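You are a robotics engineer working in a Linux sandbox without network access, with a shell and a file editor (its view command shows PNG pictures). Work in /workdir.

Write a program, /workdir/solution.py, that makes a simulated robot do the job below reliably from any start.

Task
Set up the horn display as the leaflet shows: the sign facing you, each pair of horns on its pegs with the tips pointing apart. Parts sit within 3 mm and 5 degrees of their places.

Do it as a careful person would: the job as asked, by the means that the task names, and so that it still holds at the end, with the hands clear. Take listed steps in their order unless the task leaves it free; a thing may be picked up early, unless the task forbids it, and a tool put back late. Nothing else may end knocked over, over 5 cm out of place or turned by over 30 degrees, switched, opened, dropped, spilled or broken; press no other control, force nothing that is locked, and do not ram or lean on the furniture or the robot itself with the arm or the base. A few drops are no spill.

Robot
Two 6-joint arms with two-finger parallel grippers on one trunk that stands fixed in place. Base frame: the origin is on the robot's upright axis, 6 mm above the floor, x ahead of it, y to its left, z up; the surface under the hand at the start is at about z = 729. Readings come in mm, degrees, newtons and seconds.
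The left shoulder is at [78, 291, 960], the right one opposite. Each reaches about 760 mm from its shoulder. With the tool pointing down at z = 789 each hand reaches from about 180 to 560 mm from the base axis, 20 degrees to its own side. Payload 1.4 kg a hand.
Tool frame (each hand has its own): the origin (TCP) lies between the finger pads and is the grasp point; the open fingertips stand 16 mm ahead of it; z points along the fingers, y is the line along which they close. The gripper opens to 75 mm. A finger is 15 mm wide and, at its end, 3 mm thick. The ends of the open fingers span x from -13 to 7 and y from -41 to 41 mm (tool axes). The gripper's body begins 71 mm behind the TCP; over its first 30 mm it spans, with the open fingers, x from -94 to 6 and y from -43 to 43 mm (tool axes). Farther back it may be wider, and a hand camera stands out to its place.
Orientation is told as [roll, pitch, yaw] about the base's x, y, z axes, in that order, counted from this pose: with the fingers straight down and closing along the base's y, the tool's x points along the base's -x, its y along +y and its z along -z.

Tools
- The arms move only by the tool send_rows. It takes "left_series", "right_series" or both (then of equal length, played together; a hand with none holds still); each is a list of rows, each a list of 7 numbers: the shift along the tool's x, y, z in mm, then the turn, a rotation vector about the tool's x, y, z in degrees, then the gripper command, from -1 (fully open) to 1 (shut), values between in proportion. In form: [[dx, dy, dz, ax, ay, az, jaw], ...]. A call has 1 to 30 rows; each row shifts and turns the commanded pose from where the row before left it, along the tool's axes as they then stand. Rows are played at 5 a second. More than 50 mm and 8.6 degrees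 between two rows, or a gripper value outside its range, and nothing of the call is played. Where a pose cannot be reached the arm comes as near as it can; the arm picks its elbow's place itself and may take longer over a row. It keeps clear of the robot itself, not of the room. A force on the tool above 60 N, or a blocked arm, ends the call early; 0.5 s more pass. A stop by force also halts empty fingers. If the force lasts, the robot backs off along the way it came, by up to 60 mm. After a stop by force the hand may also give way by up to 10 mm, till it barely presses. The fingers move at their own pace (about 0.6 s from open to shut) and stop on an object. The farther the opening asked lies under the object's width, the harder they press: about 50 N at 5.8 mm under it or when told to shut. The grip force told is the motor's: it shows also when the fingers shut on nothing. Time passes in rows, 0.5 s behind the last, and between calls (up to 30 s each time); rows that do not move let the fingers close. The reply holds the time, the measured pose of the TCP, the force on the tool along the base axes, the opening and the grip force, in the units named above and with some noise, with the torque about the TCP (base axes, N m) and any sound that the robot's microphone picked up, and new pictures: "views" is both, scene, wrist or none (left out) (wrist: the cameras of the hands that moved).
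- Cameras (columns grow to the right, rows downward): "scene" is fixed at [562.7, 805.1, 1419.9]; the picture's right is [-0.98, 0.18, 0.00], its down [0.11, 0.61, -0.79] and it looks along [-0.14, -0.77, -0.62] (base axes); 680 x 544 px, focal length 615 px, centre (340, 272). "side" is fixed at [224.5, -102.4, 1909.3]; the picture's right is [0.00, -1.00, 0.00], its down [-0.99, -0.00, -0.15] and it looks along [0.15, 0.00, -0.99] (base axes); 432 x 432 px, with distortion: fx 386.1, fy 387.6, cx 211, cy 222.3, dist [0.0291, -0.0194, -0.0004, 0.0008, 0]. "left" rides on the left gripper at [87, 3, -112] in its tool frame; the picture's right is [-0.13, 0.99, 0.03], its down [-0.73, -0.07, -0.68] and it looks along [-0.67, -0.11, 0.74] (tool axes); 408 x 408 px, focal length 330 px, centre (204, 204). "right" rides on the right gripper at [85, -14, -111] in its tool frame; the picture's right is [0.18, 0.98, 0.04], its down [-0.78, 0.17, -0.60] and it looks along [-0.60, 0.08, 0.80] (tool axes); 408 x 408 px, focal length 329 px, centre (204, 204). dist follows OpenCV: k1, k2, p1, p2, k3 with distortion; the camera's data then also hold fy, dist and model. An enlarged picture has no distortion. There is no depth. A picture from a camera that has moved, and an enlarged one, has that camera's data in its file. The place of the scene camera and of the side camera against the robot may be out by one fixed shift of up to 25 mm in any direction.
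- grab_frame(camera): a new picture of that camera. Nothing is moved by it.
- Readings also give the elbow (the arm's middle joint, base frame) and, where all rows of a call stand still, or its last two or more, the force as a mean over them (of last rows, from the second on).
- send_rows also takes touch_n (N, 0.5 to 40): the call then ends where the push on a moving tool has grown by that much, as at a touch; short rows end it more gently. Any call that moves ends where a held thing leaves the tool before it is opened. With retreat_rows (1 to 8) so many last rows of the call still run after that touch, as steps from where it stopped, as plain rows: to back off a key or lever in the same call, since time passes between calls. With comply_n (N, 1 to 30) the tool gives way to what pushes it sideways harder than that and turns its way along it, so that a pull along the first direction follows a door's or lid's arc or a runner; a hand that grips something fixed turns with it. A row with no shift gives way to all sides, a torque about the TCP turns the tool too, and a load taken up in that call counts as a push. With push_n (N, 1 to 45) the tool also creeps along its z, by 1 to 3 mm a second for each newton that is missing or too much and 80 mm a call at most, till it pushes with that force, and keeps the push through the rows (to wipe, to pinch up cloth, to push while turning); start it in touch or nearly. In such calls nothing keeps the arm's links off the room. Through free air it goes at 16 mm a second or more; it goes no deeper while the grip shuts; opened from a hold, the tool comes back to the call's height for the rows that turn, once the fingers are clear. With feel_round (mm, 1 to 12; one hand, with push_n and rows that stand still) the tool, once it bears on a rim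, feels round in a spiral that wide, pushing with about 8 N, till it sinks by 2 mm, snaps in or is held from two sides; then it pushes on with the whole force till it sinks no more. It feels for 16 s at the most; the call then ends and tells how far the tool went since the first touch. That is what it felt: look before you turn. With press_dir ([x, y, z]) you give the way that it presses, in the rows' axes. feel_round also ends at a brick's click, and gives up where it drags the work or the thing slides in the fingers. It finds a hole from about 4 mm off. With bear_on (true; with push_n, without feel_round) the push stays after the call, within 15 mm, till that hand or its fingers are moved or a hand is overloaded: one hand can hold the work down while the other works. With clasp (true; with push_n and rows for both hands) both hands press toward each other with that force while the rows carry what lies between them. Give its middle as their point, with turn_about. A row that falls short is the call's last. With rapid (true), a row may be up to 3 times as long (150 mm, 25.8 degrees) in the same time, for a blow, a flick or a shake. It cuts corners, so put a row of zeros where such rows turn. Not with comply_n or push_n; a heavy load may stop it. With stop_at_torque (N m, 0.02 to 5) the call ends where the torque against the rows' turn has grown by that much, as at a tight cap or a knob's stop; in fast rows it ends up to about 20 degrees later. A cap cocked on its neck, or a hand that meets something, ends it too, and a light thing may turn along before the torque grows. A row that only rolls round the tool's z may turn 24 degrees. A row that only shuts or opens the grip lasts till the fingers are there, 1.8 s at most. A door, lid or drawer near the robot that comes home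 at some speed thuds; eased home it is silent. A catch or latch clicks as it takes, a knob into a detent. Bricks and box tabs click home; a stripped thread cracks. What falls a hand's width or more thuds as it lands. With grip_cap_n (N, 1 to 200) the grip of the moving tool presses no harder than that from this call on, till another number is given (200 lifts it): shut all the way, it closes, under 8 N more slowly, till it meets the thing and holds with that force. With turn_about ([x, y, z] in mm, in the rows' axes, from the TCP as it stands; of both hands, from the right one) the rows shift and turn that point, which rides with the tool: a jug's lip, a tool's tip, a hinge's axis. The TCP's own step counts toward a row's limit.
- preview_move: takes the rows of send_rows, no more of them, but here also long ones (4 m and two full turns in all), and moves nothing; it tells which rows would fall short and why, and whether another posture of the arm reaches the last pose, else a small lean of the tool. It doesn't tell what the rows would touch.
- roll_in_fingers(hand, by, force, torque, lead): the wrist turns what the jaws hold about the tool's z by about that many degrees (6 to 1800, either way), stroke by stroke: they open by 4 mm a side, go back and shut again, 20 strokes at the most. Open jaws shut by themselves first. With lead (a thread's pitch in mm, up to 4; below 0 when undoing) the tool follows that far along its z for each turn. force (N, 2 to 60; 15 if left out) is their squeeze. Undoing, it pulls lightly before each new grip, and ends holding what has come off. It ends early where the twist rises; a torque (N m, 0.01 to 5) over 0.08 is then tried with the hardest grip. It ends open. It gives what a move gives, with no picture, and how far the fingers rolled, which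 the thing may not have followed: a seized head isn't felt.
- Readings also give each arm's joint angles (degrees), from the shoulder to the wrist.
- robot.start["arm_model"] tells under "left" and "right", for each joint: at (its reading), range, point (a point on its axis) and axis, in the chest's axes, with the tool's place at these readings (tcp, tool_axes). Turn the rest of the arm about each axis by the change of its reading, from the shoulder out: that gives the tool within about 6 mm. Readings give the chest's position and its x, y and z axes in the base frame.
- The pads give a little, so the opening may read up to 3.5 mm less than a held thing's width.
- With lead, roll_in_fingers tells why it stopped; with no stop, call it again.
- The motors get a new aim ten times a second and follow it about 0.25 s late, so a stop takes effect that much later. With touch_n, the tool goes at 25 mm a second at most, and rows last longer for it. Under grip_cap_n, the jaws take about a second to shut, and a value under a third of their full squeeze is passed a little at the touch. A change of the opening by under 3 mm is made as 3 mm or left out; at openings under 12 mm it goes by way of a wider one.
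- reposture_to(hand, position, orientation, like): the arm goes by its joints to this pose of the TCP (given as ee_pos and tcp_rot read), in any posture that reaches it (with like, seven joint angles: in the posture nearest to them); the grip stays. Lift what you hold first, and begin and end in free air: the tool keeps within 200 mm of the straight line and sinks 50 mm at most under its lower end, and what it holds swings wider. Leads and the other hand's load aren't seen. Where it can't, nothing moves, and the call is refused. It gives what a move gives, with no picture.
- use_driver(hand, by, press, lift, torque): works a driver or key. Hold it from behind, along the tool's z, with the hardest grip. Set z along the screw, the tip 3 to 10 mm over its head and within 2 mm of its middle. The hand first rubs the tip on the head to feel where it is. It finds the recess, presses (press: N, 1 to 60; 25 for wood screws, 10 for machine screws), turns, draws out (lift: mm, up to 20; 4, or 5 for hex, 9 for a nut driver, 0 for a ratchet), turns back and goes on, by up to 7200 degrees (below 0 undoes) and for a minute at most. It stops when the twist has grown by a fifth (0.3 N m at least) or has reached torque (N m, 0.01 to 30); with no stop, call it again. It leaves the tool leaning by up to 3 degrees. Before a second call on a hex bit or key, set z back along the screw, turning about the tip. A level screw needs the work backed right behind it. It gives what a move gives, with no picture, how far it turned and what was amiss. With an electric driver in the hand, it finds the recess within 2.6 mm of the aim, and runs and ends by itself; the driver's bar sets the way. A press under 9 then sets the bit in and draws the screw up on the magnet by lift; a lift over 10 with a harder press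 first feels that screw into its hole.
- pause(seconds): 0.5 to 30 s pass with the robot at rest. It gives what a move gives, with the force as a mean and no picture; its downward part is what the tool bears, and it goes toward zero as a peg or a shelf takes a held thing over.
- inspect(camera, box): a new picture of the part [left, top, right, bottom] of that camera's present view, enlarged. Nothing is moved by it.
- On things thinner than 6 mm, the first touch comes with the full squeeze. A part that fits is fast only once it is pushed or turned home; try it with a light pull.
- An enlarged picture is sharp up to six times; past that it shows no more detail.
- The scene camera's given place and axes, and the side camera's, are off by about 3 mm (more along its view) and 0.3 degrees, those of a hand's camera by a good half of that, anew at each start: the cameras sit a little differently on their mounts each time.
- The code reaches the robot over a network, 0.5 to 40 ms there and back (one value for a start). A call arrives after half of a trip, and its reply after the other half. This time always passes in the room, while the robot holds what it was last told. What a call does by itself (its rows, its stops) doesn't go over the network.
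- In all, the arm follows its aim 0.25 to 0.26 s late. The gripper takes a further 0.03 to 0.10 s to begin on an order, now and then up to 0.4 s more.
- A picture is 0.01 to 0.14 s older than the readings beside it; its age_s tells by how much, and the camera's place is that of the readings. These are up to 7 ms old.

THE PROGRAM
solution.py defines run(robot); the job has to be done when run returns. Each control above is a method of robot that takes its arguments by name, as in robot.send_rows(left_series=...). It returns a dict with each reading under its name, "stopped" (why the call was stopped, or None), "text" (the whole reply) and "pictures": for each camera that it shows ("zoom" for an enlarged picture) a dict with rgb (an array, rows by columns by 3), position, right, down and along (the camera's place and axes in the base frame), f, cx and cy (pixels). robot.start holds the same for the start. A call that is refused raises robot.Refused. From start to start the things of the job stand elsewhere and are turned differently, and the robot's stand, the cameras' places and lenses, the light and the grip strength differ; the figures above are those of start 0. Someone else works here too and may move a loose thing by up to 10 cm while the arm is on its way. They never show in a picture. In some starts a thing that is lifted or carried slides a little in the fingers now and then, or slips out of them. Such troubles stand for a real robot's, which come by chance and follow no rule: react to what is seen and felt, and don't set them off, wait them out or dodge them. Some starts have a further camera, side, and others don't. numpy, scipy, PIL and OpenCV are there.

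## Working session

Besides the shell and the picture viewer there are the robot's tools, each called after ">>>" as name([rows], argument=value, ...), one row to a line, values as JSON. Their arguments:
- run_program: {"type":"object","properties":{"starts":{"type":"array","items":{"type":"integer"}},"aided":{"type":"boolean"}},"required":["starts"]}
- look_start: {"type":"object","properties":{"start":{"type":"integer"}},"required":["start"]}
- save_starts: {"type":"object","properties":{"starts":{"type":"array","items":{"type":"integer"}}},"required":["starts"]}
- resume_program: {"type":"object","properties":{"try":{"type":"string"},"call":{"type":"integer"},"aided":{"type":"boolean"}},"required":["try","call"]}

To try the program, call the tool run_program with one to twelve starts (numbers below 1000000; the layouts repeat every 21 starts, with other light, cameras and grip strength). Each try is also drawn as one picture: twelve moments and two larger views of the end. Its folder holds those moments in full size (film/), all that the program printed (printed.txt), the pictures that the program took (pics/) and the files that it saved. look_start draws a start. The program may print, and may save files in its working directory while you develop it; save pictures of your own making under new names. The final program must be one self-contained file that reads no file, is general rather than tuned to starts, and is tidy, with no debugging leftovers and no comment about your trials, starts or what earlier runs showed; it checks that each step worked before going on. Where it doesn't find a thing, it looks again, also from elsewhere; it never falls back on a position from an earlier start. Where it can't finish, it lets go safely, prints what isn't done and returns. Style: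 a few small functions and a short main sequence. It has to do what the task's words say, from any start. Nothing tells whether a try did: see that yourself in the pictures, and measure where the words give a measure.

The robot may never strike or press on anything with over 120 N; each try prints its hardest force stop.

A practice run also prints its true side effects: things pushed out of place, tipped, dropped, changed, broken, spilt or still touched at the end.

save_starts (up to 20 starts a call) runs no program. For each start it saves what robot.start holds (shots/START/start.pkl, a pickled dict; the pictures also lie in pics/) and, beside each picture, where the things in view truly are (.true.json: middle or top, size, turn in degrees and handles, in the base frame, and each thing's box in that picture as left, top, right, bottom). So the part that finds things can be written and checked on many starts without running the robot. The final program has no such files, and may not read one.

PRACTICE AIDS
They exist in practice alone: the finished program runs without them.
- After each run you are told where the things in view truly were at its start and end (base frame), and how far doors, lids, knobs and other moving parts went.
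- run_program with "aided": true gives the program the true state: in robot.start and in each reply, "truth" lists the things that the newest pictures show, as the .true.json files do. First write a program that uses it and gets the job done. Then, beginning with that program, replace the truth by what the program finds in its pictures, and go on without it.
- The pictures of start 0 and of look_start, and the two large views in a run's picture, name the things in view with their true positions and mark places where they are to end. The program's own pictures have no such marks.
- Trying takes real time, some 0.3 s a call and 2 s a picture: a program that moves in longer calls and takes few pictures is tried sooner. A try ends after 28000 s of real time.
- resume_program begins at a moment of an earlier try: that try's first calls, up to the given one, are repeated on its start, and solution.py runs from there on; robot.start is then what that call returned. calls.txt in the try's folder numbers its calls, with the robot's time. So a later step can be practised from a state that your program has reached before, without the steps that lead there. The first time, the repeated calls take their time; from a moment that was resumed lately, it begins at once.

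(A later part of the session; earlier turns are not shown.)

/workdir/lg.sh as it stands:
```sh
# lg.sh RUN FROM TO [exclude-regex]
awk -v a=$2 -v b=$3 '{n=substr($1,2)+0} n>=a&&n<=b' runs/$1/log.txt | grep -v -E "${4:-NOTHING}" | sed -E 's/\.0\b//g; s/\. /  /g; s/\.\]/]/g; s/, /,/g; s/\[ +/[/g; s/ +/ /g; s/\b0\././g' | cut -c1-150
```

```bash
cd /workdir && cat src/main.py src/act.py
```

```text
# ---------------------------------------------------------------- the job
Place = collections.namedtuple("Place", "name kind colour poses")


def places(cell, colours):
    """Where the parts belong on the base, in the leaflet's order."""
    def at(x, y, z, *headings):
        return pose(np.array([x, y, z]) * cell.scale, rot(np.outer(headings, Z)))

    levels = (0, STEP_Z[0] + SHELF_THICK, STEP_Z[1] + SHELF_THICK)
    found = [Place(f"{name} side", "side", "", at(SLOT_X, y, 0, 0)) for name, y in (("left", SLOT_Y), ("right", -SLOT_Y))]
    found += [Place(f"{name} shelf", "shelf", "", at(ROW_X[row], 0, levels[row], 0, 180)) for name, row in (("lower", 1), ("upper", 2))]
    found += [Place("sign", "sign", "", at(SLOT_X + NOTCH_X, 0, NOTCH_Z - SIGN_CUT, 0))]
    for row, peg in itertools.product((2, 1, 0), (0, 3, 1, 2)):
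        colour = colours[2 * row + peg // 2]
        found.append(Place(f"{('left', 'right')[peg % 2]} {colour} horn", "horn", colour,
                           at(ROW_X[row], PEG_Y[peg], levels[row], (90, -90)[peg % 2])))
    return found


def occupant(cell, place):
    return next((thing for thing in cell.mounted if thing.kind == place.kind and sits(thing, cell.base.T @ place.poses)), None)


def recover(cell, thing):
    """After a failed step: free the hands, and find out where the base and the thing are now."""
    for arm in cell.arms:
        cell.mishaps.append(arm.tool.T)
        with contextlib.suppress(Trouble):
            arm.set_jaw(arm.jaw)
        with contextlib.suppress(Trouble):
            if arm.held and arm.opening > 3:
                follow_taper(arm)
                ease(arm, reachable(cell, arm, pose(15 * Z) @ arm.tool.T))
            elif arm.jaw == 0 or clearance(carried(arm.tool.T, np.zeros((1, 4))), [thing]) < 20:
                let_go(cell, arm, SPARE[thing.kind])
    follow_base(cell)
    if thing in cell.things and not thing.parent and (thing.kind == "horn" or audit(cell, [thing])[0] < CREDIBLE):
        look_for(cell, thing, 110)


def choose(cell, place):
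    """The part for a place, and the next move with it."""
    for look in range(2):
        things = [arm.held for arm in cell.arms if arm.held] or [
            thing for thing in cell.things if (thing.kind, thing.colour) == (place.kind, place.colour) and thing not in cell.mounted]
        goal = cell.base.T @ place.poses
        things = [thing for thing in things if norm(thing.world[:3, 3] - goal[0, :3, 3]) < 20] or things
        if things:
            return min(((thing, plan(cell, thing, goal)) for thing in things), key=lambda pair: pair[1].cost)
        if not look:
            find_again(cell, place.kind)
    return None, NO_MOVE


def fill(cell, place):
    """Bring a fitting part to its place, move by move, and recover from those that fail."""
    for _ in range(12):
        if occupant(cell, place):
            return
        with contextlib.suppress(Trouble):
            thing, move = choose(cell, place)
            if not thing:
                break
            try:
                carry_out(cell, thing, move)
            except Trouble as trouble:
                log('TROUBLE', trouble)
                print(f"At the {place.name}: {trouble}.")
                recover(cell, thing)
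    put_away(cell)


def put_away(cell):
    """Set down on the bench whatever a hand still holds."""
    for arm in cell.arms * 3:
        if arm.held:
            thing, grips = arm.held, grip_list([inv(arm.held.T)], [arm.opening], [0])
            stances = [poses for poses, _ in stances_of(thing.kind, thing.shape)]
            stances.append(resting(thing.shape, thing.world[None, :3, :3]))
            move = cheapest(dearer(plan_set_down(cell, thing, arm, grips, arm, grips, poses), 9 * rank)
                            for rank, poses in enumerate(stances))
            with contextlib.suppress(Trouble):
                carry_out(cell, thing, move)


def check_horns(cell, wanted):
    """Measure the mounted horns once more; those that are out of place count as loose again."""
    for side in (1, -1):
        filled = [(occupant(cell, place), place) for place in wanted
                  if place.kind == "horn" and side * place.poses[0, 1, 3] > 0 and occupant(cell, place)]
        for (horn, place), share in zip(filled, audit(cell, [horn for horn, _ in filled]) if filled else []):
            log('CHECK', place.name, share, offset(cell.base.T @ place.poses[0], horn.T))
            if share < 0.48 or not sits(horn, cell.base.T @ place.poses, 3.3):
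                cell.mounted.remove(horn)
            else:
                horn.T = cell.base.T @ place.poses[0]


def assemble(cell, wanted):
    """Fill the places in their order, then check the horns and mend what is amiss."""
    for _ in range(3):
        for place in wanted:
            fill(cell, place)
            if place.kind != "horn" and not occupant(cell, place):
                break
        check_horns(cell, wanted)
        if all(occupant(cell, place) for place in wanted):
            return


def run(robot):
    cell, wanted = Cell(robot), []
    try:
        wanted = places(cell, survey(cell))
        assemble(cell, wanted)
    except (Trouble, robot.Refused) as trouble:
        print(f"Giving up: {trouble}.")
    put_away(cell)
    rest_both(cell)
    rest_both(cell)
    missing = [place.name for place in wanted if not occupant(cell, place)] if wanted else ["the whole display"]
    print(f"Not done: {', '.join(missing)}." if missing else "The display is set up.")


# ---------------------------------------------------------------- handling the parts
# How high over its seat a part stays if it misses its joints.
RIM = {"side": TENON_DEPTH, "shelf": TAB_HEIGHT, "sign": POST_TOP - NOTCH_Z + SIGN_CUT, "horn": 11.1}
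PRELOAD, ENTERED = 4.5, 2.4
SQUEEZE = {"side": 35, "shelf": 35, "sign": 50, "horn": 20}


def ease(arm, T, pace=3.0, give=6.0, stride=9.0):
    """Go straight to a pose nearby; tells whether the way was free, and takes the push off if it was not."""
    start, lag = arm.tool.T, arm.lag
    way = T[:3, 3] - start[:3, 3]
    stops = between(start, T, np.linspace(0, 1, int(norm(way) / stride) + 2))
    for here, there in zip(stops, stops[1:]):
        arm.slide(arm.tool.T @ inv(here) @ there, pace)
        push = arm.lag - lag
        log('   ease', there[:3, 3] - start[:3, 3], 'push', push, REC.last[arm.hand + '_ft_force'])
        if -push @ unit(way) > give or norm(push) > give + 5:
            arm.slide(pose(0.8 * push) @ arm.tool.T, 3)
            return False
    return True


def settle(arm, T, points=np.zeros((1, 3)), within=0.6):
    """Nudge the tool toward a pose, till some points that ride on it stand over their goals."""
    lag = arm.lag
    for attempt in range(20):
        miss = norm((apply(arm.tool.T, points) - apply(T, points)) * [1, 1, 0.4]).max()
        if max(miss, norm(offset(arm.tool.T, T)[3:]) / 1.5) < within + 0.03 * attempt:
            break
        if norm(arm.lag - lag) > 7:
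            arm.slide(pose(arm.lag - lag) @ arm.tool.T, 3)
            raise Trouble(f"something is in the way of the {arm.hand} hand")
        arm.slide(between(arm.tool.T, T, 0.7), 3)
    log('  settle', attempt, miss, ft(arm))


def within_reach(cell, arm, poses):
    """The poses up to the first for which the arm lacks reach or room."""
    postures, room = arm.reach(poses)
    gaps = arm.gaps(postures, arm.balls(postures, arm.opening), cell.fixtures + cell.other(arm).parts()).min(1)
    fine = (room > min(room[0], 1)) & (gaps > min(gaps[0], 0) - 4)
    return poses[:1 + np.append(fine[1:], False).argmin()]


def reachable(cell, arm, T):
    """The last pose on the straight way to T for which the arm has reach and room."""
    return within_reach(cell, arm, between(arm.tool.T, T, np.linspace(0, 1, 11)))[-1]


def reach_for(cell, arm, thing, grip):
    """Bring the open hand to a thing that stands, lies or is held by the other hand, watching it on the way."""
    sigma = loose(1, 0.7) if thing.kind != "horn" else np.r_[1, 1, 0.5, 0.1, 0.1, 1.5] if upright(thing) else loose(1.5, 4)
    opened = grip.pose @ grip.aside
    arm.set_jaw(grip.width + SPARE[thing.kind], grip_cap_n=SQUEEZE[thing.kind])
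    advance(cell, arm, thing.world @ opened @ pose(-STAND_OFF * Z))
    for back in (22, 0):
        gauge(cell, arm, thing, sigma)
        if not ease(arm, thing.world @ opened @ pose(-back * Z), 6, stride=15):
            raise Trouble(f"something is in the way to the {thing.kind}")
    settle(arm, thing.world @ opened, within=0.9)


def take(cell, arm, thing, grip):
    reach_for(cell, arm, thing, grip)
    across = np.r_[Y, 0, 0, 0]
    arm.send(offset(grip.aside, np.eye(4)) / 3 * np.repeat([across, 1 - across], 3, 0), grip.width + 1)
    arm.set_jaw(0)
    log('grip', arm.opening, grip.width, offset(thing.world @ grip.pose, arm.tool.T), ft(arm))
    if not grip.width - 4 < arm.opening < grip.width + 5:
        raise Trouble(f"the fingers missed the {thing.kind}")
    thing.attach(arm.tool)
    thing.T = pose(-(thing.T @ grip.pose)[1, 3] * Y) @ thing.T
    arm.held, arm.held_width = thing, arm.opening


def pick(cell, arm, thing, grip):
    take(cell, arm, thing, grip)
    if not ease(arm, reachable(cell, arm, pose(HOVER[thing.kind][2] * Z) @ arm.tool.T), 4, 11, 14):
        let_go(cell, arm, SPARE[thing.kind])
        raise Trouble(f"the {thing.kind} is stuck")
    gauge(cell, arm, thing, SLIP)


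def carry(cell, arm, T):
    """Take the held thing to a pose, and see shortly before it whether the thing has slid in the fingers."""
    thing, seat = arm.held, arm.held.T
    advance(cell, arm, T @ inv(seat), 4)
    rest(cell, cell.other(arm), arm.reach(T @ inv(seat))[0])
    gauge(cell, arm, thing, SLIP)
    if abs(offset(inv(seat), inv(thing.T))).max() > 5:
        raise Trouble(f"the {thing.kind} has slid in the fingers")
    travel(cell, arm, arm.reach(T @ inv(thing.T))[0])


def let_go(cell, arm, spare):
    """Open the hand by so many mm if it is shut, and draw it back as far as the arm's joints allow."""
    thing, arm.held = arm.held, None
    if thing and thing.parent is arm.tool:
        thing.attach(None)
    if arm.jaw == 0:
        arm.set_jaw(arm.opening + spare)
    arm.slide(reachable(cell, arm, arm.tool.T @ pose(-STAND_OFF * Z)), 8)
    arm.locate(arm.modelled)


def misses(cell, thing, target):
    """How far the thing's two joints are from their seats."""
    return joints(cell, thing.kind, thing.world) - joints(cell, thing.kind, target)


def plunge(cell, arm, height):
    """Lower the held thing onto a rim that lies so far below it, and press lightly."""
    drops, drift = np.linspace(0, height + PRELOAD, 11)[1:], arm.drift(joints(cell, arm.held.kind, arm.held.world).mean(0))
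    arm.trace(pose(-np.outer(drops, Z) - np.outer(np.maximum(drops - height, 0), 0.6 * drift)) @ arm.tool.T)


def rub(cell, arm, left, hanging, push):
    """Draw the joints that are hanging on their rim slowly across their seats, in a wavy line."""
    ends, t = joints(cell, arm.held.kind, arm.held.world), np.linspace(0, 1, 31)[1:, None]
    middle, spread, miss = ends.mean(0), ends[1] - ends[0], left[hanging].mean(0) * [1, 1, 0]
    way = -unit(miss)
    shift, swivel = 2 * way - miss, 0 * Z
    if norm(spread) > 100:
        sweeps = (2 * way - left) * hanging[:, None] * [1, 1, 0]
        shift, swivel = sweeps.mean(0), np.degrees(np.cross(spread, sweeps[1] - sweeps[0])) * Z / (spread @ spread)
    shifts = t * (shift + push - PRELOAD * (arm.drift(middle) + Z))
    shifts += 2.2 * np.minimum(8 * t * (1 - t), 1) * np.sin(10 * np.pi * t) * np.cross(Z, way)
    arm.trace(pose(middle + shifts, rot(t * swivel)) @ pose(-middle) @ arm.tool.T)


def rub_in(cell, arm, target, rim):
    """Lower the held thing, and rub it on the rim of its joints as long as it stays there."""
    lag = arm.lag
    plunge(cell, arm, misses(cell, arm.held, target)[:, 2].mean() - rim)
    for _ in range(3):
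        left = misses(cell, arm.held, target)
        log('   rub?', left.ravel(), 'push', arm.lag - lag, REC.last[arm.hand + '_ft_force'])
        if left[:, 2].max() < rim - ENTERED:
            break
        rub(cell, arm, left, left[:, 2] >= max(rim - ENTERED, left[:, 2].max() - 1.5), arm.lag - lag)


def tip_in(cell, arm, target, rim):
    """Set the leaning sign's lower edge into the notches' mouths, draw it against their near walls, and tip it up."""
    sign, ahead, lag = arm.held, cell.base.T[:3, 0], arm.lag
    leans = np.r_[[SIGN_ENTRY] * 3, np.linspace(SIGN_ENTRY, 7, 16)]
    seats = target[:3, 3] + np.outer(rim - (NOTCH_WIDTH - SIGN_THICK) / np.sin(np.radians(leans)), Z)
    press = -arm.drift(seats[0]) - Z
    arm.slide(pose((seats[0] - sign.world[:3, 3]) * Z) @ arm.tool.T, 1.5)
    log('   set in', misses(cell, sign, target).ravel(), 'push', arm.lag - lag)
    for pull in (3, 6, 9):
        arm.slide(pose(seats[0] - sign.world[:3, 3] + arm.lag - lag + press - pull * ahead) @ arm.tool.T, 1)
        log('   drawn', pull, misses(cell, sign, target).ravel(), 'push', arm.lag - lag)
        if misses(cell, sign, target)[:, 0].max() < 0.5:
            break
    edge, pulls = sign.world[:3, 3], np.interp(leans, (15, SIGN_ENTRY), (0.5, pull - 1))
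    aims = seats + arm.lag - lag + np.outer(np.interp(leans, (15, 20), (4, 2.5)), press) - np.outer(pulls, ahead)
    turns = rot(np.outer(SIGN_ENTRY - leans, cell.base.T[:3, 1]))
    arm.trace(within_reach(cell, arm, pose(aims, turns) @ pose(-edge) @ arm.tool.T))


def in_mouth(cell, thing, place, left):
    """Whether the thing's joints, which miss their seats by so much, have passed the rim; a leaning sign sinks less."""
    depth = RIM[thing.kind] * cell.scale - left[:, 2].max()
    if thing.kind == "sign":
        return depth > np.interp(-offset(place, thing.world)[4], (9, 14), (ENTERED, 1.5)) and abs(left[:, 0] - 0.7).max() < 1.5
    return depth > ENTERED and norm(left[:, :2]).max() < 2.6


def stand_up(cell, arm, place):
    """Loosen the grip on the sign, which leans in the notches' mouths, and right it with the nearer finger."""
    arm.set_jaw(arm.held_width + 4)
    side, opening = -np.sign(arm.tool.T[:3, 1] @ place[:3, 0]), arm.held_width + SPARE["sign"]
    tip = inv(place) @ arm.tool.T @ pose((0, side * arm.opening / 2, 16), rot(12 * side * X))
    tip[0, 3] = -SIGN_THICK / 2 - 1
    arm.slide(reachable(cell, arm, place @ tip @ pose((0, -side * opening / 2, -16))), 3, jaw=opening)


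def sink(cell, arm, place, seat):
    """Right the held thing in the mouth of its joints, and lower it as far as the arm reaches; returns how far it falls short."""
    thing = arm.held
    if thing.kind in LEANS:
        pivot = MOUTH[thing.kind] * Z
        righted = thing.world @ pose(pivot, rot(-offset(place, thing.world)[4] * Y)) @ pose(-pivot)
        ease(arm, reachable(cell, arm, righted @ inv(thing.T)), 2)
    log('  righted', offset(place, thing.world), ft(arm))
    if thing.kind == "sign" and offset(place, thing.world)[4] < -2:
        stand_up(cell, arm, place)
        return 0.0
    goal = reachable(cell, arm, pose(-(misses(cell, thing, seat)[:, 2].max() + 1) * Z) @ arm.tool.T)
    ease(arm, goal, 2, 3, 7)
    log('  SHORT', thing.kind, norm(goal[:3, 3] - arm.tool.T[:3, 3]))
    return norm(goal[:3, 3] - arm.tool.T[:3, 3])


def insert(cell, arm, place, seat, target):
    """Work the held thing into its joints, measuring anew each time it stays on their rim or is held up."""
    thing = arm.held
    rim = felt = RIM[thing.kind] * cell.scale
    for attempt in range(7):
        ease(arm, pose((rim + 4) * Z) @ target @ inv(thing.T))
        if attempt in (2, 5):
            keep_in_sight(cell, arm, target, anew=True)
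        gauge(cell, arm, thing, SLIP / 2, target)
        if thing.kind == "sign":
            work_in, lead, felt = tip_in, 2.2 * cell.base.T[:3, 0] + 2 * Z, rim
        else:
            work_in, lead = rub_in, -0.7 * arm.drift(thing.world[:3, 3]) + np.r_[cell.random.normal(0, 0.7, 2), 0] * (attempt > 1)
        settle(arm, pose((rim + 2) * Z + lead) @ target @ inv(thing.T), joints(cell, thing.kind, thing.T), 1.0 if thing.kind == "sign" else 0.6)
        lag = arm.lag
        work_in(cell, arm, target, felt)
        gauge(cell, arm, thing, SLIP / 2, target)
        left = misses(cell, thing, target)
        log('  PLUNGED', attempt, left.ravel(), 'rim', rim, 'push', arm.lag - lag, 'drift', arm.drift(thing.world[:3, 3])[:2], ft(arm))
        if in_mouth(cell, thing, place, left @ place[:3, :3] + (rim - felt) * Z):
            arm.slide(pose((arm.lag - lag) * [1, 1, 0]) @ arm.tool.T, 3)
            mouth = arm.tool.T
            if sink(cell, arm, place, seat) < (8 if thing.kind == "sign" else 4.5) + 0.6 * attempt:
                return
            felt = np.clip(misses(cell, thing, seat)[:, 2].max(), rim - 5, rim)
            arm.slide(mouth, 3)
        arm.slide(pose(arm.lag - lag + (rim + 2 - left[:, 2].min()) * Z) @ arm.tool.T, 3)
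    raise Trouble(f"the {thing.kind} did not go into its joints")


def confirm(cell, thing, place, expected):
    """See how a thing sits that has been left at its place, and count it as mounted if it is home."""
    thing.T = expected
    share, = audit(cell, [thing])
    log('  AUDIT', share, offset(place, thing.T))
    if share < CREDIBLE:
        raise Trouble(f"the {thing.kind} is not in its place")
    if sits(thing, place):
        thing.T = place
        cell.mounted.append(thing)


def release(cell, arm, place, expected):
    thing, tool = arm.held, arm.tool.T
    let_go(cell, arm, SPARE[thing.kind])
    confirm(cell, thing, place, expected)
    cell.last_grips = {thing: [grip_list([inv(thing.T) @ tool], [arm.held_width], [-2])]} if thing.kind == "horn" else {}


def mount(cell, arm, place, tilt):
    """Put the held thing in its place, as far home as the arm can follow it.

    The sign goes in off to one side, so that the notches guide its lower edge and not its cuts.
    """
    thing, seat = arm.held, place
    if thing.kind == "sign":
        side = min((1, -1), key=lambda side: norm(apply(place, side * SLOT_Y * Y) - list(SHOULDER.values())).min())
        seat, tilt = place @ pose((0, 7 * side, SIGN_CUT * cell.scale)), turn(-SIGN_ENTRY * Y)
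    target = pose((place - seat)[2, 3] * Z) @ seat @ tilt
    carry(cell, arm, pose(cell.base.T[:3, :3] @ HOVER[thing.kind]) @ target)
    if thing.kind != "horn":
        keep_in_sight(cell, arm, target)
    gauge(cell, arm, thing, SLIP, target)
    insert(cell, arm, place, seat, target)
    release(cell, arm, place, seat)


def nudge(cell, arm, sign, grip, place):
    """Push the sign along the notches till its cuts drop over the posts, which sway along for some mm."""
    reach_for(cell, arm, sign, grip)
    beside, inward = arm.tool.T, -np.sign(grip.pose[1, 3])
    length = norm(grip.aside[:3, 3]) - inward * offset(place, sign.T)[1] + min(4 + 2 * cell.nudges, 10)
    cell.nudges += 1
    log('  nudge', offset(place, sign.T)[1], length, ft(arm))
    arm.slide(reachable(cell, arm, pose(length * (inward * place[:3, 1] - 0.3 * Z)) @ beside), 1.2)
    log('  nudged', offset(place, arm.tool.T)[:3] - offset(place, beside)[:3], ft(arm))
    arm.slide(beside, 4)
    let_go(cell, arm, 0)
    confirm(cell, sign, place, place)


def turn_on_peg(cell, arm, horn, grip, place):
    angle = wrap(heading(place) - heading(horn.T))
    take(cell, arm, horn, grip)
    arm.slide(horn.world @ turn(angle * Z) @ inv(horn.T), 3)
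    release(cell, arm, place, place)


def hand_over(cell, giver, target, grip):
    thing, taker = giver.held, cell.other(giver)
    carry(cell, giver, target)
    take(cell, taker, thing, grip)
    let_go(cell, giver, SPARE[thing.kind])
    gauge(cell, taker, thing, SLIP)


def set_down(cell, arm, spot, tilt):
    """Set the held thing on the bench, and let go when it bears on it."""
    thing, target = arm.held, spot @ tilt
    hover = pose(HOVER[thing.kind][2] * Z) @ target
    if arm.doubts < 2:
        carry(cell, arm, hover)
    else:
        travel(cell, arm, arm.reach(hover @ inv(thing.T))[0])
    ease(arm, pose(5 * Z) @ target @ inv(thing.T), 4)
    ease(arm, pose(-12 * Z) @ arm.tool.T, 2, 2.2, 2)
    log('  down', offset(target, thing.world))
    let_go(cell, arm, 2 * SPARE[thing.kind])
    thing.T = spot


def carry_out(cell, thing, move):
    if not move.arm:
        raise Trouble(f"no way was found to handle the {thing.kind}")
    log('==', move.how, move.cost, move.arm.hand, thing.kind, thing.colour, move.grip.pose[:3, 3], 10 * move.grip.pose[:3, 2], rotvec(move.grip.tilt))
    if move.how == "mount" and thing.kind == "horn" and not thing.parent and sits(thing, move.target, 25):
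        return turn_on_peg(cell, move.arm, thing, move.grip, move.target)
    if move.how == "nudge":
        return nudge(cell, move.arm, thing, move.grip, move.target)
    if not move.arm.held:
        pick(cell, move.arm, thing, move.grip)
    if move.how == "mount":
        mount(cell, move.arm, move.target, move.grip.tilt)
    elif move.how == "hand over":
        hand_over(cell, move.arm, move.target, move.next_grip)
    else:
        set_down(cell, move.arm, move.target, move.grip.tilt)
        look_for(cell, thing, 20)
```

```bash
cd /workdir && cat src/watch.py src/cell.py
```

```text
# ---------------------------------------------------------------- watching a part
# Half the way between a part's two joints, and the room round each that is worth enlarging.
JOINTS = {"side": (33 * X, box((-20, 20), (-20, 20), (-4, 50))), "horn": (0 * X, box((-24, 24), (-24, 24), (-6, 66))),
          "shelf": (SLOT_Y * Y, box((-30, 30), (-30, 30), (-10, 42))), "sign": (SLOT_Y * Y, box((-30, 30), (-30, 30), (-20, 48)))}
SLIP, FAR_SLIP = np.array([1.5, 0.7, 1.5, 1.5, 3, 1.5]), np.array([12, 0.7, 12, 1.5, 14, 1.5])
CREDIBLE = 0.53  # the least share of a thing's edges that close pictures show where it truly is


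def joints(cell, kind, T):
    return apply(T, (np.outer((-1, 1), JOINTS[kind][0]) + MOUTH[kind] * Z) * cell.scale)


def joint_zones(cell, thing, *targets):
    """Points round each of the thing's joints and its target; joints that lie close together share one zone."""
    spread, around = JOINTS[thing.kind]
    around = around * ((1.7, 1.7, 1) if targets and thing.kind == "horn" else 1)
    zones = np.hstack([joints(cell, thing.kind, T)[:, None] + around @ T[:3, :3].T for T in (thing.world, *targets)])
    return zones if norm(spread) > 50 else [np.vstack(zones)]


def shoot(cell, sources, thing, *targets):
    """For each camera, enlarged views of those joints of the thing, and of their targets, that it has before it."""
    zones, shots = joint_zones(cell, thing, *targets), []
    for source in sources:
        views = [cell.view(source, zone) for zone in zones if cell.blank_view(source).sees(zone, []).mean() > 0.3]
        shots.append((source, views + ([cell.view(source)] if source is sources[0] and len(views) < len(zones) else [])))
    return [(source, views) for source, views in shots if views]


def keep_in_sight(cell, arm, target, anew=False):
    """Turn the idle hand's camera on the held thing's joints, anew or unless two cameras can relate it to its place."""
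    idle, zones = cell.other(arm), joint_zones(cell, arm.held, target)
    edges = np.vstack([apply(board.world, board.shape.edges[:, :3]) for board in landmarks(cell, arm.held, target)[0]]) + Z
    own, idling, *fixed = (cell.blank_view(source) for source in (arm, idle, *cell.cameras))
    witnesses = sum(max(view.sees(zone, []).mean() for zone in zones) > (0.7 if view is idling else 0.4) for view in (idling, *fixed))
    log('  sight', witnesses, own.sees(edges, cell.things).sum(), anew)
    if anew or witnesses + (own.sees(edges, cell.things).sum() > 20) < 2:
        log('KEEP IN SIGHT')
        face(cell, idle, np.vstack(zones), 300 if arm.held.kind == "horn" else 380, [own, *fixed] + [idling] * anew)


def restore(poses):
    for frame, T in poses.items():
        frame.T = T


def measure(cell, shots, thing, sigma, boards=(), supports=()):
    """Fit each shot's camera, then the thing, within sigma if that will do; returns the shares of edges met.

    The boards serve as landmarks, and the supports among them have the last word.
    """
    holder, free, views = thing.parent, {}, [view for _, own in shots for view in own]
    scene = cell.things + [Frame(pose(-2 * Z), cell.mat.shape, cell.mat)]
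    seat = Frame(np.eye(4), parent=holder) if holder else Frame(thing.T)
    thing.attach(seat)
    guesses = [{seat: sigma}]
    for source, own in shots:
        pivot, holds = Frame(pose(thing.middle)), source in cell.arms and source.held is thing
        if holds:
            holder.attach(pivot)
            guesses += [{seat: sigma / 3, pivot: loose(4, 0.8)}] * bool(boards)
        for view in own:
            view.camera.attach(holder if holds else pivot)
        free[pivot] = loose(0.7, 0.1) if source in cell.cameras else loose(1, 0.2)
    usual, trials = len(guesses), []
    guesses += [{seat: wider} for wider in [np.maximum(sigma, loose(4, 3)), loose(8, 10)] + [FAR_SLIP] * 7 * bool(holder)]
    start = best = {frame: frame.T for frame in (*free, seat)}
    for guess in guesses:
        restore(start)
        if len(trials) > usual + 2:
            seat.T = best[seat] @ step(cell.random.normal(0, 0.6 * FAR_SLIP))
        for pivot, (_, own) in zip(free, shots):
            fit(own, boards if trials else [thing, *boards], {pivot: 3 * free[pivot]}, scene, 40)
        fit(views, [thing, *boards] if len(guess) > 1 else [thing], guess, scene, 80 if trials else 24, len(trials) >= usual)
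        marks = fit(views, [thing, *boards], {**free, seat: np.minimum(guess[seat] / 3, 2)}, scene, 8 if trials else 1)
        merit = marks.prod(1).sum() / (marks[:, 1].sum() + 10) + marks[0].prod() / (marks[0, 1] + 10)
        trials.append((merit - 0.05 * (len(trials) >= usual), marks[0, 0], {frame: frame.T for frame in start}))
        _, share, best = max(trials, key=lambda trial: trial[0])
        if share > (0.67 if len(trials) > usual else 1 if boards else 0.74):
            break
    restore(best)
    marks = fit(views, [thing, *supports], {**free, seat: sigma / 3}, scene, 1)
    log('meas', thing.kind, [round(float(t[0]), 2) for t in trials], marks.round(2).tolist(), 'seat', offset(start[seat], seat.T), 'piv', *[p.T[:3, 3] - start[p][:3, 3] for p in list(free)[:1]]); show(views, [thing, *boards], cell)
    thing.attach(holder)
    return marks.prod(1) / (marks[:, 1] + 10)


def follow_taper(arm):
    """Where the jaws have closed further on a horn, it has slid out of them as far as its taper tells."""
    if arm.held and arm.held.kind == "horn" and arm.opening < arm.held_width - 1.5:
        rings = arm.held.shape.rings
        before, now = (rings[abs(2 * rings[:, 3] - width).argmin(), :3] for width in (arm.held_width, arm.opening))
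        arm.held.T, arm.held_width = arm.held.T @ pose(before - now), arm.opening
        log('TAPER', before - now)


def gauge(cell, arm, thing, sigma, target=None):
    """Measure how a thing stands against the hand and, near its target, against the parts already mounted."""
    sources, boards, supports = [arm, cell.other(arm), *cell.cameras], [], []
    if arm.held and arm.opening < 3:
        raise Trouble(f"the {thing.kind} has slipped out of the fingers")
    follow_taper(arm)
    if target is None:
        shots = shoot(cell, sources[:1] if thing.kind == "horn" else sources, thing)
    else:
        shots = shoot(cell, sources, thing, target)
        boards, supports = landmarks(cell, thing, target)
    shares = measure(cell, shots, thing, sigma, boards, supports)
    for source, views in shots:
        if source is arm or source is cell.other(arm) and source.held:
            source.locate(views[-1].camera.world @ inv(source.mount))
    if target is not None: log('  off', offset(target, thing.world))
    arm.doubts = arm.doubts + 1 if shares[0] < CREDIBLE else 0
    if arm.doubts:
        raise Trouble(f"the {thing.kind} is not where it should be")
    if supports and shares[1:].max() < 0.38:
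        raise Trouble(f"the place for the {thing.kind} is not where it should be")


def landmarks(cell, thing, target):
    """The boards already mounted, and those of them on which the thing is to rest."""
    boards = [other for other in cell.mounted if other is not thing and other.kind != "horn"]
    return boards, [board for board in boards if clearance(carried(target, thing.shape.balls), [board]) < 1]


def audit(cell, things):
    """Measure things that should sit in their places; returns the shares of their edges met."""
    shots, sigma = [], loose(0.6, 0.5)
    if things[0].kind == "horn":
        points = np.vstack([apply(thing.T, thing.shape.rings[8:, :3]) for thing in things])
        behind = unit(Z - 0.6 * np.mean([thing.T[:3, 0] for thing in things], 0))
        shots = [(None, [view]) for view in close_views(cell, points, 170 + 15 * len(things), 2 + len(things) // 3, behind, 80)]
        sigma = np.r_[0.6, 0.6, 0.3, 0.03, 0.03, 6]
    else:
        rest_both(cell)
    shares = []
    for thing in things:
        sources = list(cell.cameras) + ([] if len(shots) > 1 else cell.arms)
        shares.append(measure(cell, shots + shoot(cell, sources, thing), thing, sigma, *landmarks(cell, thing, thing.T))[0])
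    return shares


def sits(thing, poses, degrees=2.5):
    """Whether the thing is in one of the poses, turned about its upright by so many degrees at most."""
    errors = offset(poses, thing.world) / (2.2, 2.2, 5 if thing.kind == "horn" else 2.2, 3.5, 3.5, degrees)
    return bool(((norm(errors[..., :3]) < 1) & (norm(errors[..., 3:5]) < 1) & (abs(errors[..., 5]) < 1)).any())

# ---------------------------------------------------------------- the workplace
class Cell:
    """The robot and all that is known about its surroundings."""

    def __init__(self, robot):
        self.robot, self.random = robot, np.random.default_rng(1)
        self.arms = [Arm(robot, hand) for hand in SHOULDER]
        self.cameras = {name: camera_pose(picture) for name, picture in robot.start["pictures"].items()
                        if name not in SHOULDER}
        stand = Shape([box((-300, 171), (-445, 445), (770, 870)), box((-300, 122), (-400, 400), (0, 912)),
                       box((-160, 45), (-70, 70), (0, 2000))])
        self.fixtures = [Frame(np.eye(4), stand)]
        self.unknown = [Frame(np.eye(4), Shape([box((0, 1200), (-1200, 1200), (0, 925)),
                                                box((640, 1200), (-1200, 1200), (0, 1010))]))]
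        self.things, self.mounted, self.base, self.mat, self.scale = [], [], None, None, 1.0
        self.bare_spots, self.mishaps, self.last_grips, self.nudges = np.zeros((0, 3)), [], {}, 0

    def other(self, arm):
        return self.arms[arm is self.arms[0]]

    def nearer_arm(self, point):
        return min(self.arms, key=lambda arm: norm(point - SHOULDER[arm.hand]))

    def shape(self, kind):
        return kit_shape(kind, round(self.scale, 4))

    def grounded(self, points):
        """The points let down onto the bench, the mat, the base or a mounted shelf."""
        spots = points.reshape(-1, 3) * [1, 1, 0] + (self.mat.world[2, 3] - MAT_THICK * self.scale) * Z
        for top in [self.mat] + [thing for thing in self.mounted if thing.kind in ("base", "shelf")]:
            spots[top.shape.distance(apply(inv(top.world), spots) * [1, 1, 0] - Z) < 0, 2] = top.world[2, 3]
        return spots.reshape(points.shape)

    def others(self, thing):
        return [other for other in self.things if other is not thing]

    def obstacles(self, thing=None):
        return self.others(thing) + self.fixtures + self.unknown

    def blank_view(self, source):
        """What an arm's camera, or a fixed one of this name, would now have before it."""
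        fixed = source in self.cameras
        camera = Frame(self.cameras[source]) if fixed else Frame(source.mount, parent=source.tool)
        return View(self.robot.start["pictures"][source if fixed else source.hand], camera,
                    [part for arm in self.arms for part in arm.parts() if arm is not source or part.shape is not CAMERA_BODY])

    def view(self, source, points=None):
        """A new picture, enlarged round the points if there are any."""
        fixed, window = source in self.cameras, self.blank_view(source).window(points)
        picture = self.robot.inspect(camera=source if fixed else source.hand, box=window)["pictures"]["zoom"]
        if not fixed:
            source.sense(camera_pose(picture) @ inv(source.told_mount))
        blank = self.blank_view(source)
        return View(picture, blank.camera, blank.screens)


class Router:
    """Finds a way between two postures that keeps the arm and its load clear of everything."""

    LEVERS = np.array([9, 9, 7, 5, 4, 4])

    def __init__(self, cell, arm, goal):
        self.cell, self.arm, self.random, self.ends, self.daring = cell, arm, cell.random, np.array([arm.posture, goal]), 0.0
        self.obstacles = cell.obstacles(arm.held) + cell.other(arm).parts()
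        self.end_balls = arm.balls(self.ends, arm.opening, arm.held)
        self.end_gaps = arm.gaps(self.ends, self.end_balls, self.obstacles)
        if self.end_gaps[1].min() < -6:
            raise Trouble("there is no room for the arm")

    def leg(self, a, b):
        """Closely spaced postures from a to b, their gaps, and how many in a row are wide enough."""
        postures = np.linspace(a, b, int(norm((b - a) * self.LEVERS) / 14) + 3)
        balls = self.arm.balls(postures, self.arm.opening, self.arm.held)
        gaps = self.arm.gaps(postures, balls, self.obstacles)
        floor = np.minimum(self.end_gaps - 1 - 4 * self.daring ** 2, 1 - 2 * self.daring)[:, None]
        needed = np.minimum((floor + (0.08 - 0.06 * self.daring) * norm(balls - self.end_balls[:, None])).min(0), 18)
        return postures, gaps.min(1), np.append((gaps >= needed).all(1), False).argmin()

    def is_free(self, a, b):
        postures, _, free = self.leg(a, b)
        return free == len(postures)

    def branch(self, path):
        """The path with one more free leg, mostly upward and toward the shoulder."""
        T = self.arm.tool_at(path[-1])
        ways = [Z, Z, -T[:3, 2], unit(SHOULDER[self.arm.hand] - T[:3, 3])]
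        shift = unit(self.random.random(4) ** 2 @ ways + self.random.normal(0, 0.15, 3)) * self.random.uniform(30, 200)
        q, room = self.arm.reach(pose(shift) @ T)
        if room < 2 or self.random.random() < 0.25:
            q = path[-1] + self.random.random(6) * (self.arm.rest - path[-1]) + self.random.normal(0, 10, 6)
        postures, _, free = self.leg(path[-1], np.clip(q, LOW + 2, HIGH - 2))
        return path + [postures[free - 1]] if free > 2 else path

    def find(self):
        """Grow ways from both ends till they meet; the margins narrow if that takes long."""
        trees = [[[end]] for end in self.ends]
        for attempt in range(900):
            tree, facing, self.daring = trees[attempt % 2], trees[1 - attempt % 2], np.clip(attempt / 500 - 0.6, 0, 1)
            if attempt:
                tree.append(self.branch(tree[int(len(tree) * self.random.random() ** 2)]))
            nearest = min(facing, key=lambda path: norm((path[-1] - tree[-1][-1]) * self.LEVERS))
            for path in (nearest, facing[-1]):
                if self.is_free(tree[-1][-1], path[-1]):
                    return self.shortened((tree[-1] + path[::-1])[::-1 if attempt % 2 else 1])
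        raise Trouble("no free way was found for the arm")

    def shortened(self, stops):
        if len(stops) < 3:
            return stops
        to = next(i for i in range(len(stops) - 1, 0, -1) if i == 1 or self.is_free(stops[0], stops[i]))
        return stops[:1] + self.shortened(stops[to:])

    def hazard(self, a, b):
        """How risky a leg is for a load that may slip: more so high up, near the display and close to things."""
        (postures, gaps, free), base, load = self.leg(a, b), self.cell.base, self.arm.held
        middles = apply(inv(base.T) @ self.arm.tool_at(postures) @ load.T, [load.shape.middle])[:, 0]
        falls, aside = np.maximum(middles[:, 2] - 30, 0), base.shape.distance(middles * [1, 1, 0])
        risks = 0.5 + (falls / 55) ** 2 + 5 / (1 + np.exp(aside / 20)) + (22 / np.maximum(gaps, 6)) ** 2
        return risks.mean() * norm((b - a) * self.LEVERS) + 1e5 * (free < len(postures))

    def lowered(self, stops):
        """The way, bent bit by bit to lessen its hazard."""
        stops = [q for a, b in zip(stops, stops[1:])
                 for q in np.linspace(a, b, int(norm((b - a) * self.LEVERS) / 160) + 2, False)] + stops[-1:]
        hazards = [self.hazard(a, b) for a, b in zip(stops, stops[1:])]
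        for i in self.random.integers(1, len(stops) - 1, 50 * len(stops)):
            before, here, after = stops[i - 1:i + 2]
            blend = here + self.random.random() ** 2 * ((before + after) / 2 - here)
            q, room = self.arm.reach(pose(self.random.normal(-12 * Z, 32) * self.random.random()) @ self.arm.tool_at(blend))
            trial = [self.hazard(before, q), self.hazard(q, after)] if room > 3 else [np.inf]
            if sum(trial) < min(sum(hazards[i - 1:i + 1]), 1e5):
                stops[i], hazards[i - 1:i + 1] = q, trial
        return stops


def travel(cell, arm, goal, short=0):
    """Take the arm to a posture, or so many steps short of it, slowly where it is near things."""
    if abs(goal - arm.posture).max() > 0.7:
        router, fastest = Router(cell, arm, goal), 46
        stops = router.find()
        if arm.held and abs(goal - arm.posture).max() > 12:
            stops, fastest = router.lowered(stops), 24
        postures, gaps = map(np.concatenate, zip(*(router.leg(a, b)[:2] for a, b in zip(stops, stops[1:]))))
        paces, end = np.clip(1.6 * ndimage.minimum_filter1d(gaps, 5), 14, fastest), len(postures) - short
        if end > 1:
            arm.follow(postures[:end], paces[:end])


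def rest(cell, arm, *coming):
    """Take the arm to its resting posture, swung outward if the other arm is in the way or is coming there."""
    other, swings = cell.other(arm), np.sign(SHOULDER[arm.hand][1]) * np.arange(0, 91, 15)
    postures = arm.rest + np.outer(swings, np.eye(6)[0])
    balls = other.balls(np.array([other.posture, *coming]), other.opening, other.held)
    travel(cell, arm, max(postures, key=lambda q: clearance(balls, arm.parts(q), 15).min()))
    if not arm.held and arm.jaw < FULL_OPEN:
        arm.set_jaw(FULL_OPEN)


def rest_both(cell):
    for arm in sorted(cell.arms, key=lambda arm: -norm(arm.posture - arm.rest)):
        with contextlib.suppress(Trouble):
            rest(cell, arm)


def advance(cell, arm, T, short=0):
    """Take the tool to a pose; the other arm, unless it holds something, first makes room."""
    goal, other = arm.reach(T)[0], cell.other(arm)
    if not other.held:
        rest(cell, other, goal)
    travel(cell, arm, goal, short)


def face(cell, arm, points, distance, earlier=(), facing=Z, stretched=False):
    """Turn the arm's camera on the points, otherwise than in earlier views; tells whether it could."""
    centre, count, random = points.mean(0), 16000 if stretched else 4000, cell.random
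    R = rot(random.uniform(-70, 70, (count, 3)) * [1, 1, 0]) @ rot(np.outer(random.uniform(0, 360, count), Z)) @ DOWN
    farther = 1 + 0.8 * random.random(count) ** 2
    aims = apply(arm.mount, np.outer(distance * farther, unit([0, -0.2, 1])))
    T = pose(centre, R) @ pose(-aims)
    postures, room = arm.reach(T)
    cameras = T @ arm.mount
    sights, novelty = unit(cameras[:, :3, 3] - centre), np.full(count, 2.0)
    for view in earlier:
        novelty = np.minimum(novelty, np.minimum(2 * norm(sights - unit(view.eye - centre)), 1)
                             + np.minimum(norm(cameras[:, :3, 0] - view.camera.world[:3, 0]), 1))
    merit = 0.5 * novelty + np.minimum(sights @ facing, 0.8) - 0.6 * farther - norm(postures - arm.posture) / 900
    fine = (room > 1) & (postures[:, 2] < LOW[2] + 10) if stretched else room > 6
    order = np.flatnonzero(fine)[np.argsort(-merit[fine])][:400]
    obstacles = cell.obstacles(arm.held) + cell.other(arm).parts()
    if len(order):
        balls = arm.balls(postures[order], arm.opening, arm.held)
        room = clearance(balls, cell.other(arm).parts(), 80) - 50 * bool(cell.other(arm).held)
        order = order[np.minimum(room, arm.gaps(postures[order], balls, obstacles).min(1)) > 22][:30]
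    view = cell.blank_view(arm)
    for i in order:
        tool = Frame(T[i], arm.tool.shape)
        view.camera.parent, view.screens = tool, [tool] + obstacles[-5:]
        merit[i] += view.sees(points, cell.things).mean()
    if len(order):
        travel(cell, arm, postures[order[merit[order].argmax()]])
    return len(order) > 0
```

```bash
cd /workdir && cat exp13.py | head -50; for r in 115 124; do echo == $r; grep -n -E "==|TROUBLE|STOP|left the|INJ|DROP" runs/029_start$r/log.txt | head -14 | cut -c1-170; done
```

```text
_survey,_fill,_Cell=survey,fill,Cell
DEV={}
def Cell(robot):
    global cell
    if robot.start.get('time_s',1)>0.5:
        globals()['Cell']=_Cell;cell,d=load_state(robot,open('/workdir/resume.txt').read().split()[0]);DEV['colours']=d['colours'];REC.n=d['n'] if type(REC).__name__!='Replay' else 0
    else: cell=_Cell(robot)
    return cell
def survey(cell):
    if 'colours' not in DEV: DEV['colours']=_survey(cell)
    return DEV['colours']
def fill(cell,P):
    if occupant(cell,P): return
    cell.robot.pause(seconds=0.5);dump_state(cell,'state%d.pkl'%REC.n,colours=DEV['colours']);log('#####',P.name,REC.last['time_s'])
    DEV['k']=DEV.get('k',0)+1
    if DEV['k']>COUNT or _os.path.exists('/workdir/STOP') and type(REC).__name__!='Replay': raise Trouble('dev stop')
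    _fill(cell,P)
def main(robot):
    _run(robot)
    if 'colours' in DEV and robot.truth: judge(robot,DEV['colours'])
COUNT=60
_follow=Arm.follow
def follow(self,postures,paces):
    rng=DEV.setdefault('rng',np.random.default_rng(int(REC.start['left_ee_pos'][0]*10)))
    want=DEV.setdefault('want',[1,2,3,4,5,5][int(rng.integers(6))])
    if self.held and self.held.kind!='horn' and len(postures)>14 and DEV['k'] in (want,5) and DEV['k'] not in DEV.setdefault('done',[]):
        DEV['done'].append(DEV['k']);k=int(rng.integers(3,min(len(postures),25)+1));_follow(self,postures[:k],paces[:k])
        log('INJECTED DROP',self.held.kind,offset(cell.base.T,self.held.world)[:3]);self.set_jaw(self.opening+8);self.set_jaw(0)
        raise Trouble('test drop')
    _follow(self,postures,paces)
Arm.follow=follow
COUNT=5
def judge(*a): pass
== 115
21:[134] == hand over 4.12 right side  [57.4 -0.  89.5] [-9.1  0.  -4.1] [0. 0. 0.]
44:[184] == mount 0.19 left side  [-1.4  0.1 66.5] [ 6.7 -0.  -7.4] [0. 0. 0.]
65:[216] == hand over 4.72 left side  [57.2 -0.  89.9] [-8.7  0.  -5. ] [0. 0. 0.]
89:[267] == mount 0.52 right side  [-3.4 -0.1 65.7] [ 6.7  0.1 -7.4] [0. 0. 0.]
90:[270] STOP stopped in row 17 (right hand): the held thing left the tool; the commanded pose is now the measured one idth: 0.0
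97:stopped in row 17 (right hand): the held thing left the tool; the commanded pose is now the measured one
98:[270] TROUBLE the right arm was stopped (stopped in row 17 (right hand): the held thing left the tool; the commanded pose is now the measured one)
102:[292] TROUBLE no way was found to handle the side
105:[304] TROUBLE no way was found to handle the side
108:[315] TROUBLE no way was found to handle the side
111:[326] TROUBLE no way was found to handle the side
114:[337] TROUBLE no way was found to handle the side
117:[348] TROUBLE no way was found to handle the side
120:[359] TROUBLE no way was found to handle the side
== 124
19:[112] == hand over 4.68 right side  [55.5 -0.  87.1] [-8.7  0.  -5. ] [0. 0. 0.]
42:[165] == mount 0.19 left side  [-3.2  0.1 64.5] [ 6.7  0.  -7.4] [0. 0. 0.]
64:[203] == hand over 4.4 left side  [55.7 -0.  86.7] [-9.1  0.  -4.1] [0. 0. 0.]
77:[230] STOP stopped in row 4 (left hand): the held thing left the tool; the commanded pose is now the measured one _width: 74.4
84:stopped in row 4 (left hand): the held thing left the tool; the commanded pose is now the measured one
85:[230] TROUBLE the left arm was stopped (stopped in row 4 (left hand): the held thing left the tool; the commanded pose is now the measured one)
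```

```bash
cd /workdir && bash lg.sh 029_start115 250 272; echo; bash lg.sh 029_start124 203 232; ls runs/029_start115 | head; sed -n 265,272p runs/029_start115/calls.txt | cut -c1-200; cat t33.py | head -40
```

```text
[250] meas side [1.53] [[.78,659]] seat [.1 0 -.1 .1 0 0 ] piv [-.3 -.6 .8]
[251] ease [5.4 8 -3.1] push [.6 -.7 .1] [-1.1,-1.5,-1]
[252] ease [10.8 16 -6.2] push [1 -.7 .9] [-.2,-.8,-.2]
[253] ease [16.2 24 -9.3] push [1.1 .5 .2] [-.7,-.4,.1]
[257] meas side [1.62] [[.82,611]] seat [.1 -0 -.1 0 0 0 ] piv [-.8 -2 1.5]
[258] ease [5 9.2 -5.6] push [-.3 -.4 .9] [-.4,.1,.1]
[259] ease [10.1 18.4 -11.1] push [.1 -.7 .5] [-.3,-.5,-.4]
[259] settle 0 .71 F[-.3,-.5,-.4] g34.5/0 lag[-.9 -1.5 -.9]
[261] grip 8.5 8.89 [.3 .2 -0 -.4 -.2 -.1] F[.2,.1,.2] g8.5/33 lag[-.8 -1 -1.7]
[267] meas side [1.61] [[.82,675]] seat [-1.1 .1 -.5 -0 .2 -.2] piv [.7 -.1 -.5]
[267] == mount .52 right side [-3.4 -.1 65.7] [6.7 .1 -7.4] [0 0 0]
[270] STOP stopped in row 17 (right hand): the held thing left the tool; the commanded pose is now the measured one idth: 0
[270] TROUBLE the right arm was stopped (stopped in row 17 (right hand): the held thing left the tool; the commanded pose is now the measured one)

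[203] ##### right side 298.6
[203] == hand over 4.4 left side [55.7 -0 86.7] [-9.1 0 -4.1] [0 0 0]
[210] meas side [1.52] [[.77,886]] seat [0 0 -0 0 -0 -0] piv [-.1 -.5 -0 ]
[211] ease [13.2 1.5 -4.1] push [.2 1.2 .6] [-1.4,.8,.2]
[212] ease [26.4 3 -8.2] push [0 .5 .3] [-1.3,0,.6]
[216] meas side [1.44,1.32] [[.73,834]] seat [0 0 -0 0 -0 -0] piv [-.2 -.5 -.3]
[217] ease [10.1 -.9 -4.5] push [-1.1 -.8 .8] [-.7,.1,.6]
[218] ease [20.1 -1.8 -9 ] push [.1 -.7 .9] [-.9,.3,.6]
[219] settle 1 .39 F[-1,.2,.1] g34.7/0 lag[-.3 -.3 -2.2]
[221] grip 8.4 8.61 [.1 -.1 1 .1 -.2 0 ] F[0,0,.9] g8.4/33 lag[.3 -.1 -2.8]
[222] ease [0 0 10.7] push [-.2 .1 -1.1] [.3,.1,-1.8]
[223] ease [0 0 21.3] push [-2 -.5 -2.4] [.3,.2,-1.4]
[224] ease [0 0 32] push [-1.6 -.8 -2.6] [.1,0,-.3]
[228] meas side [1.56] [[.79,728]] seat [.1 -0 0 .1 -0 0 ] piv [.1 .3 -.1]
[230] STOP stopped in row 4 (left hand): the held thing left the tool; the commanded pose is now the measured one _width: 74.4
[230] TROUBLE the left arm was stopped (stopped in row 4 (left hand): the held thing left the tool; the commanded pose is now the measured one)
calls.txt
dbg
film
film.png
log.txt
pics
printed.txt
rec.pkl
solution.py
state134.pkl
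265 357.5 s inspect
266 357.5 s inspect
267 357.6 s inspect
268 361.5 s send_rows
269 362.4 s send_rows
270 368.8 s send_rows
271 369.5 s send_rows
272 370.2 s send_rows
# carry paths of horns: before and after lowering
from looks import *
np.set_printoptions(precision=0,suppress=True,linewidth=160)
for run in sys.argv[1].split(','):
  it=calls(run);st=next(it)
  class Rb: start=st
  S=sorted(int(re.findall(r'state(\d+)',f)[0]) for f in glob.glob(f'/workdir/runs/{run}/state*.pkl'))
  for s in S[5:17:2]:
    cell,d=load_state(Rb,f'/workdir/runs/{run}/state{s}.pkl')
    def put(a,q): a.posture=q;a.sense(frames(a.hand,q)[-1])
    for a in cell.arms: put(a,a.rest)
    P=next((P for P in places(cell,d['colours']) if not occupant(cell,P)),None)
    if P is None or P.kind!='horn': continue
    try: t,m=choose(cell,P)
    except Exception as e: continue
    if not m.arm: continue
    a=m.arm;put(a,a.reach(pose(26*Z)@t.T@m.grip.pose)[0]);t.parent=a.tool;t.T=inv(m.grip.pose);a.held=t;a.opening=m.grip.width
    goal=a.reach(pose(26*Z)@m.target@m.grip.tilt@m.grip.pose)[0]
    try:
        r=Router(cell,a,goal);s0=r.find()
    except Trouble as e: print(e);continue
    t0=time.time();s1=r.lowered(s0);t1=time.time()-t0
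    o=[]
    for ss in (s0,s1):
        q,g=map(np.concatenate,zip(*(r.leg(x,y)[:2] for x,y in zip(ss,ss[1:]))))
        z=apply(inv(cell.base.T),(a.tool_at(q)@t.T@pose(t.shape.middle))[:,:3,3])[:,2]+19.5
        o.append('n%d haz%.0f z mean %.0f max %.0f gap med %.0f'%(len(q),sum(r.hazard(x,y) for x,y in zip(ss,ss[1:])),z.mean(),z.max(),np.median(g)))
    print(run[4:],s,m.how,'end z %.0f'%z[-1],'|',o[0],'|',o[1],'%.1fs'%t1,len(s1),flush=True)
```

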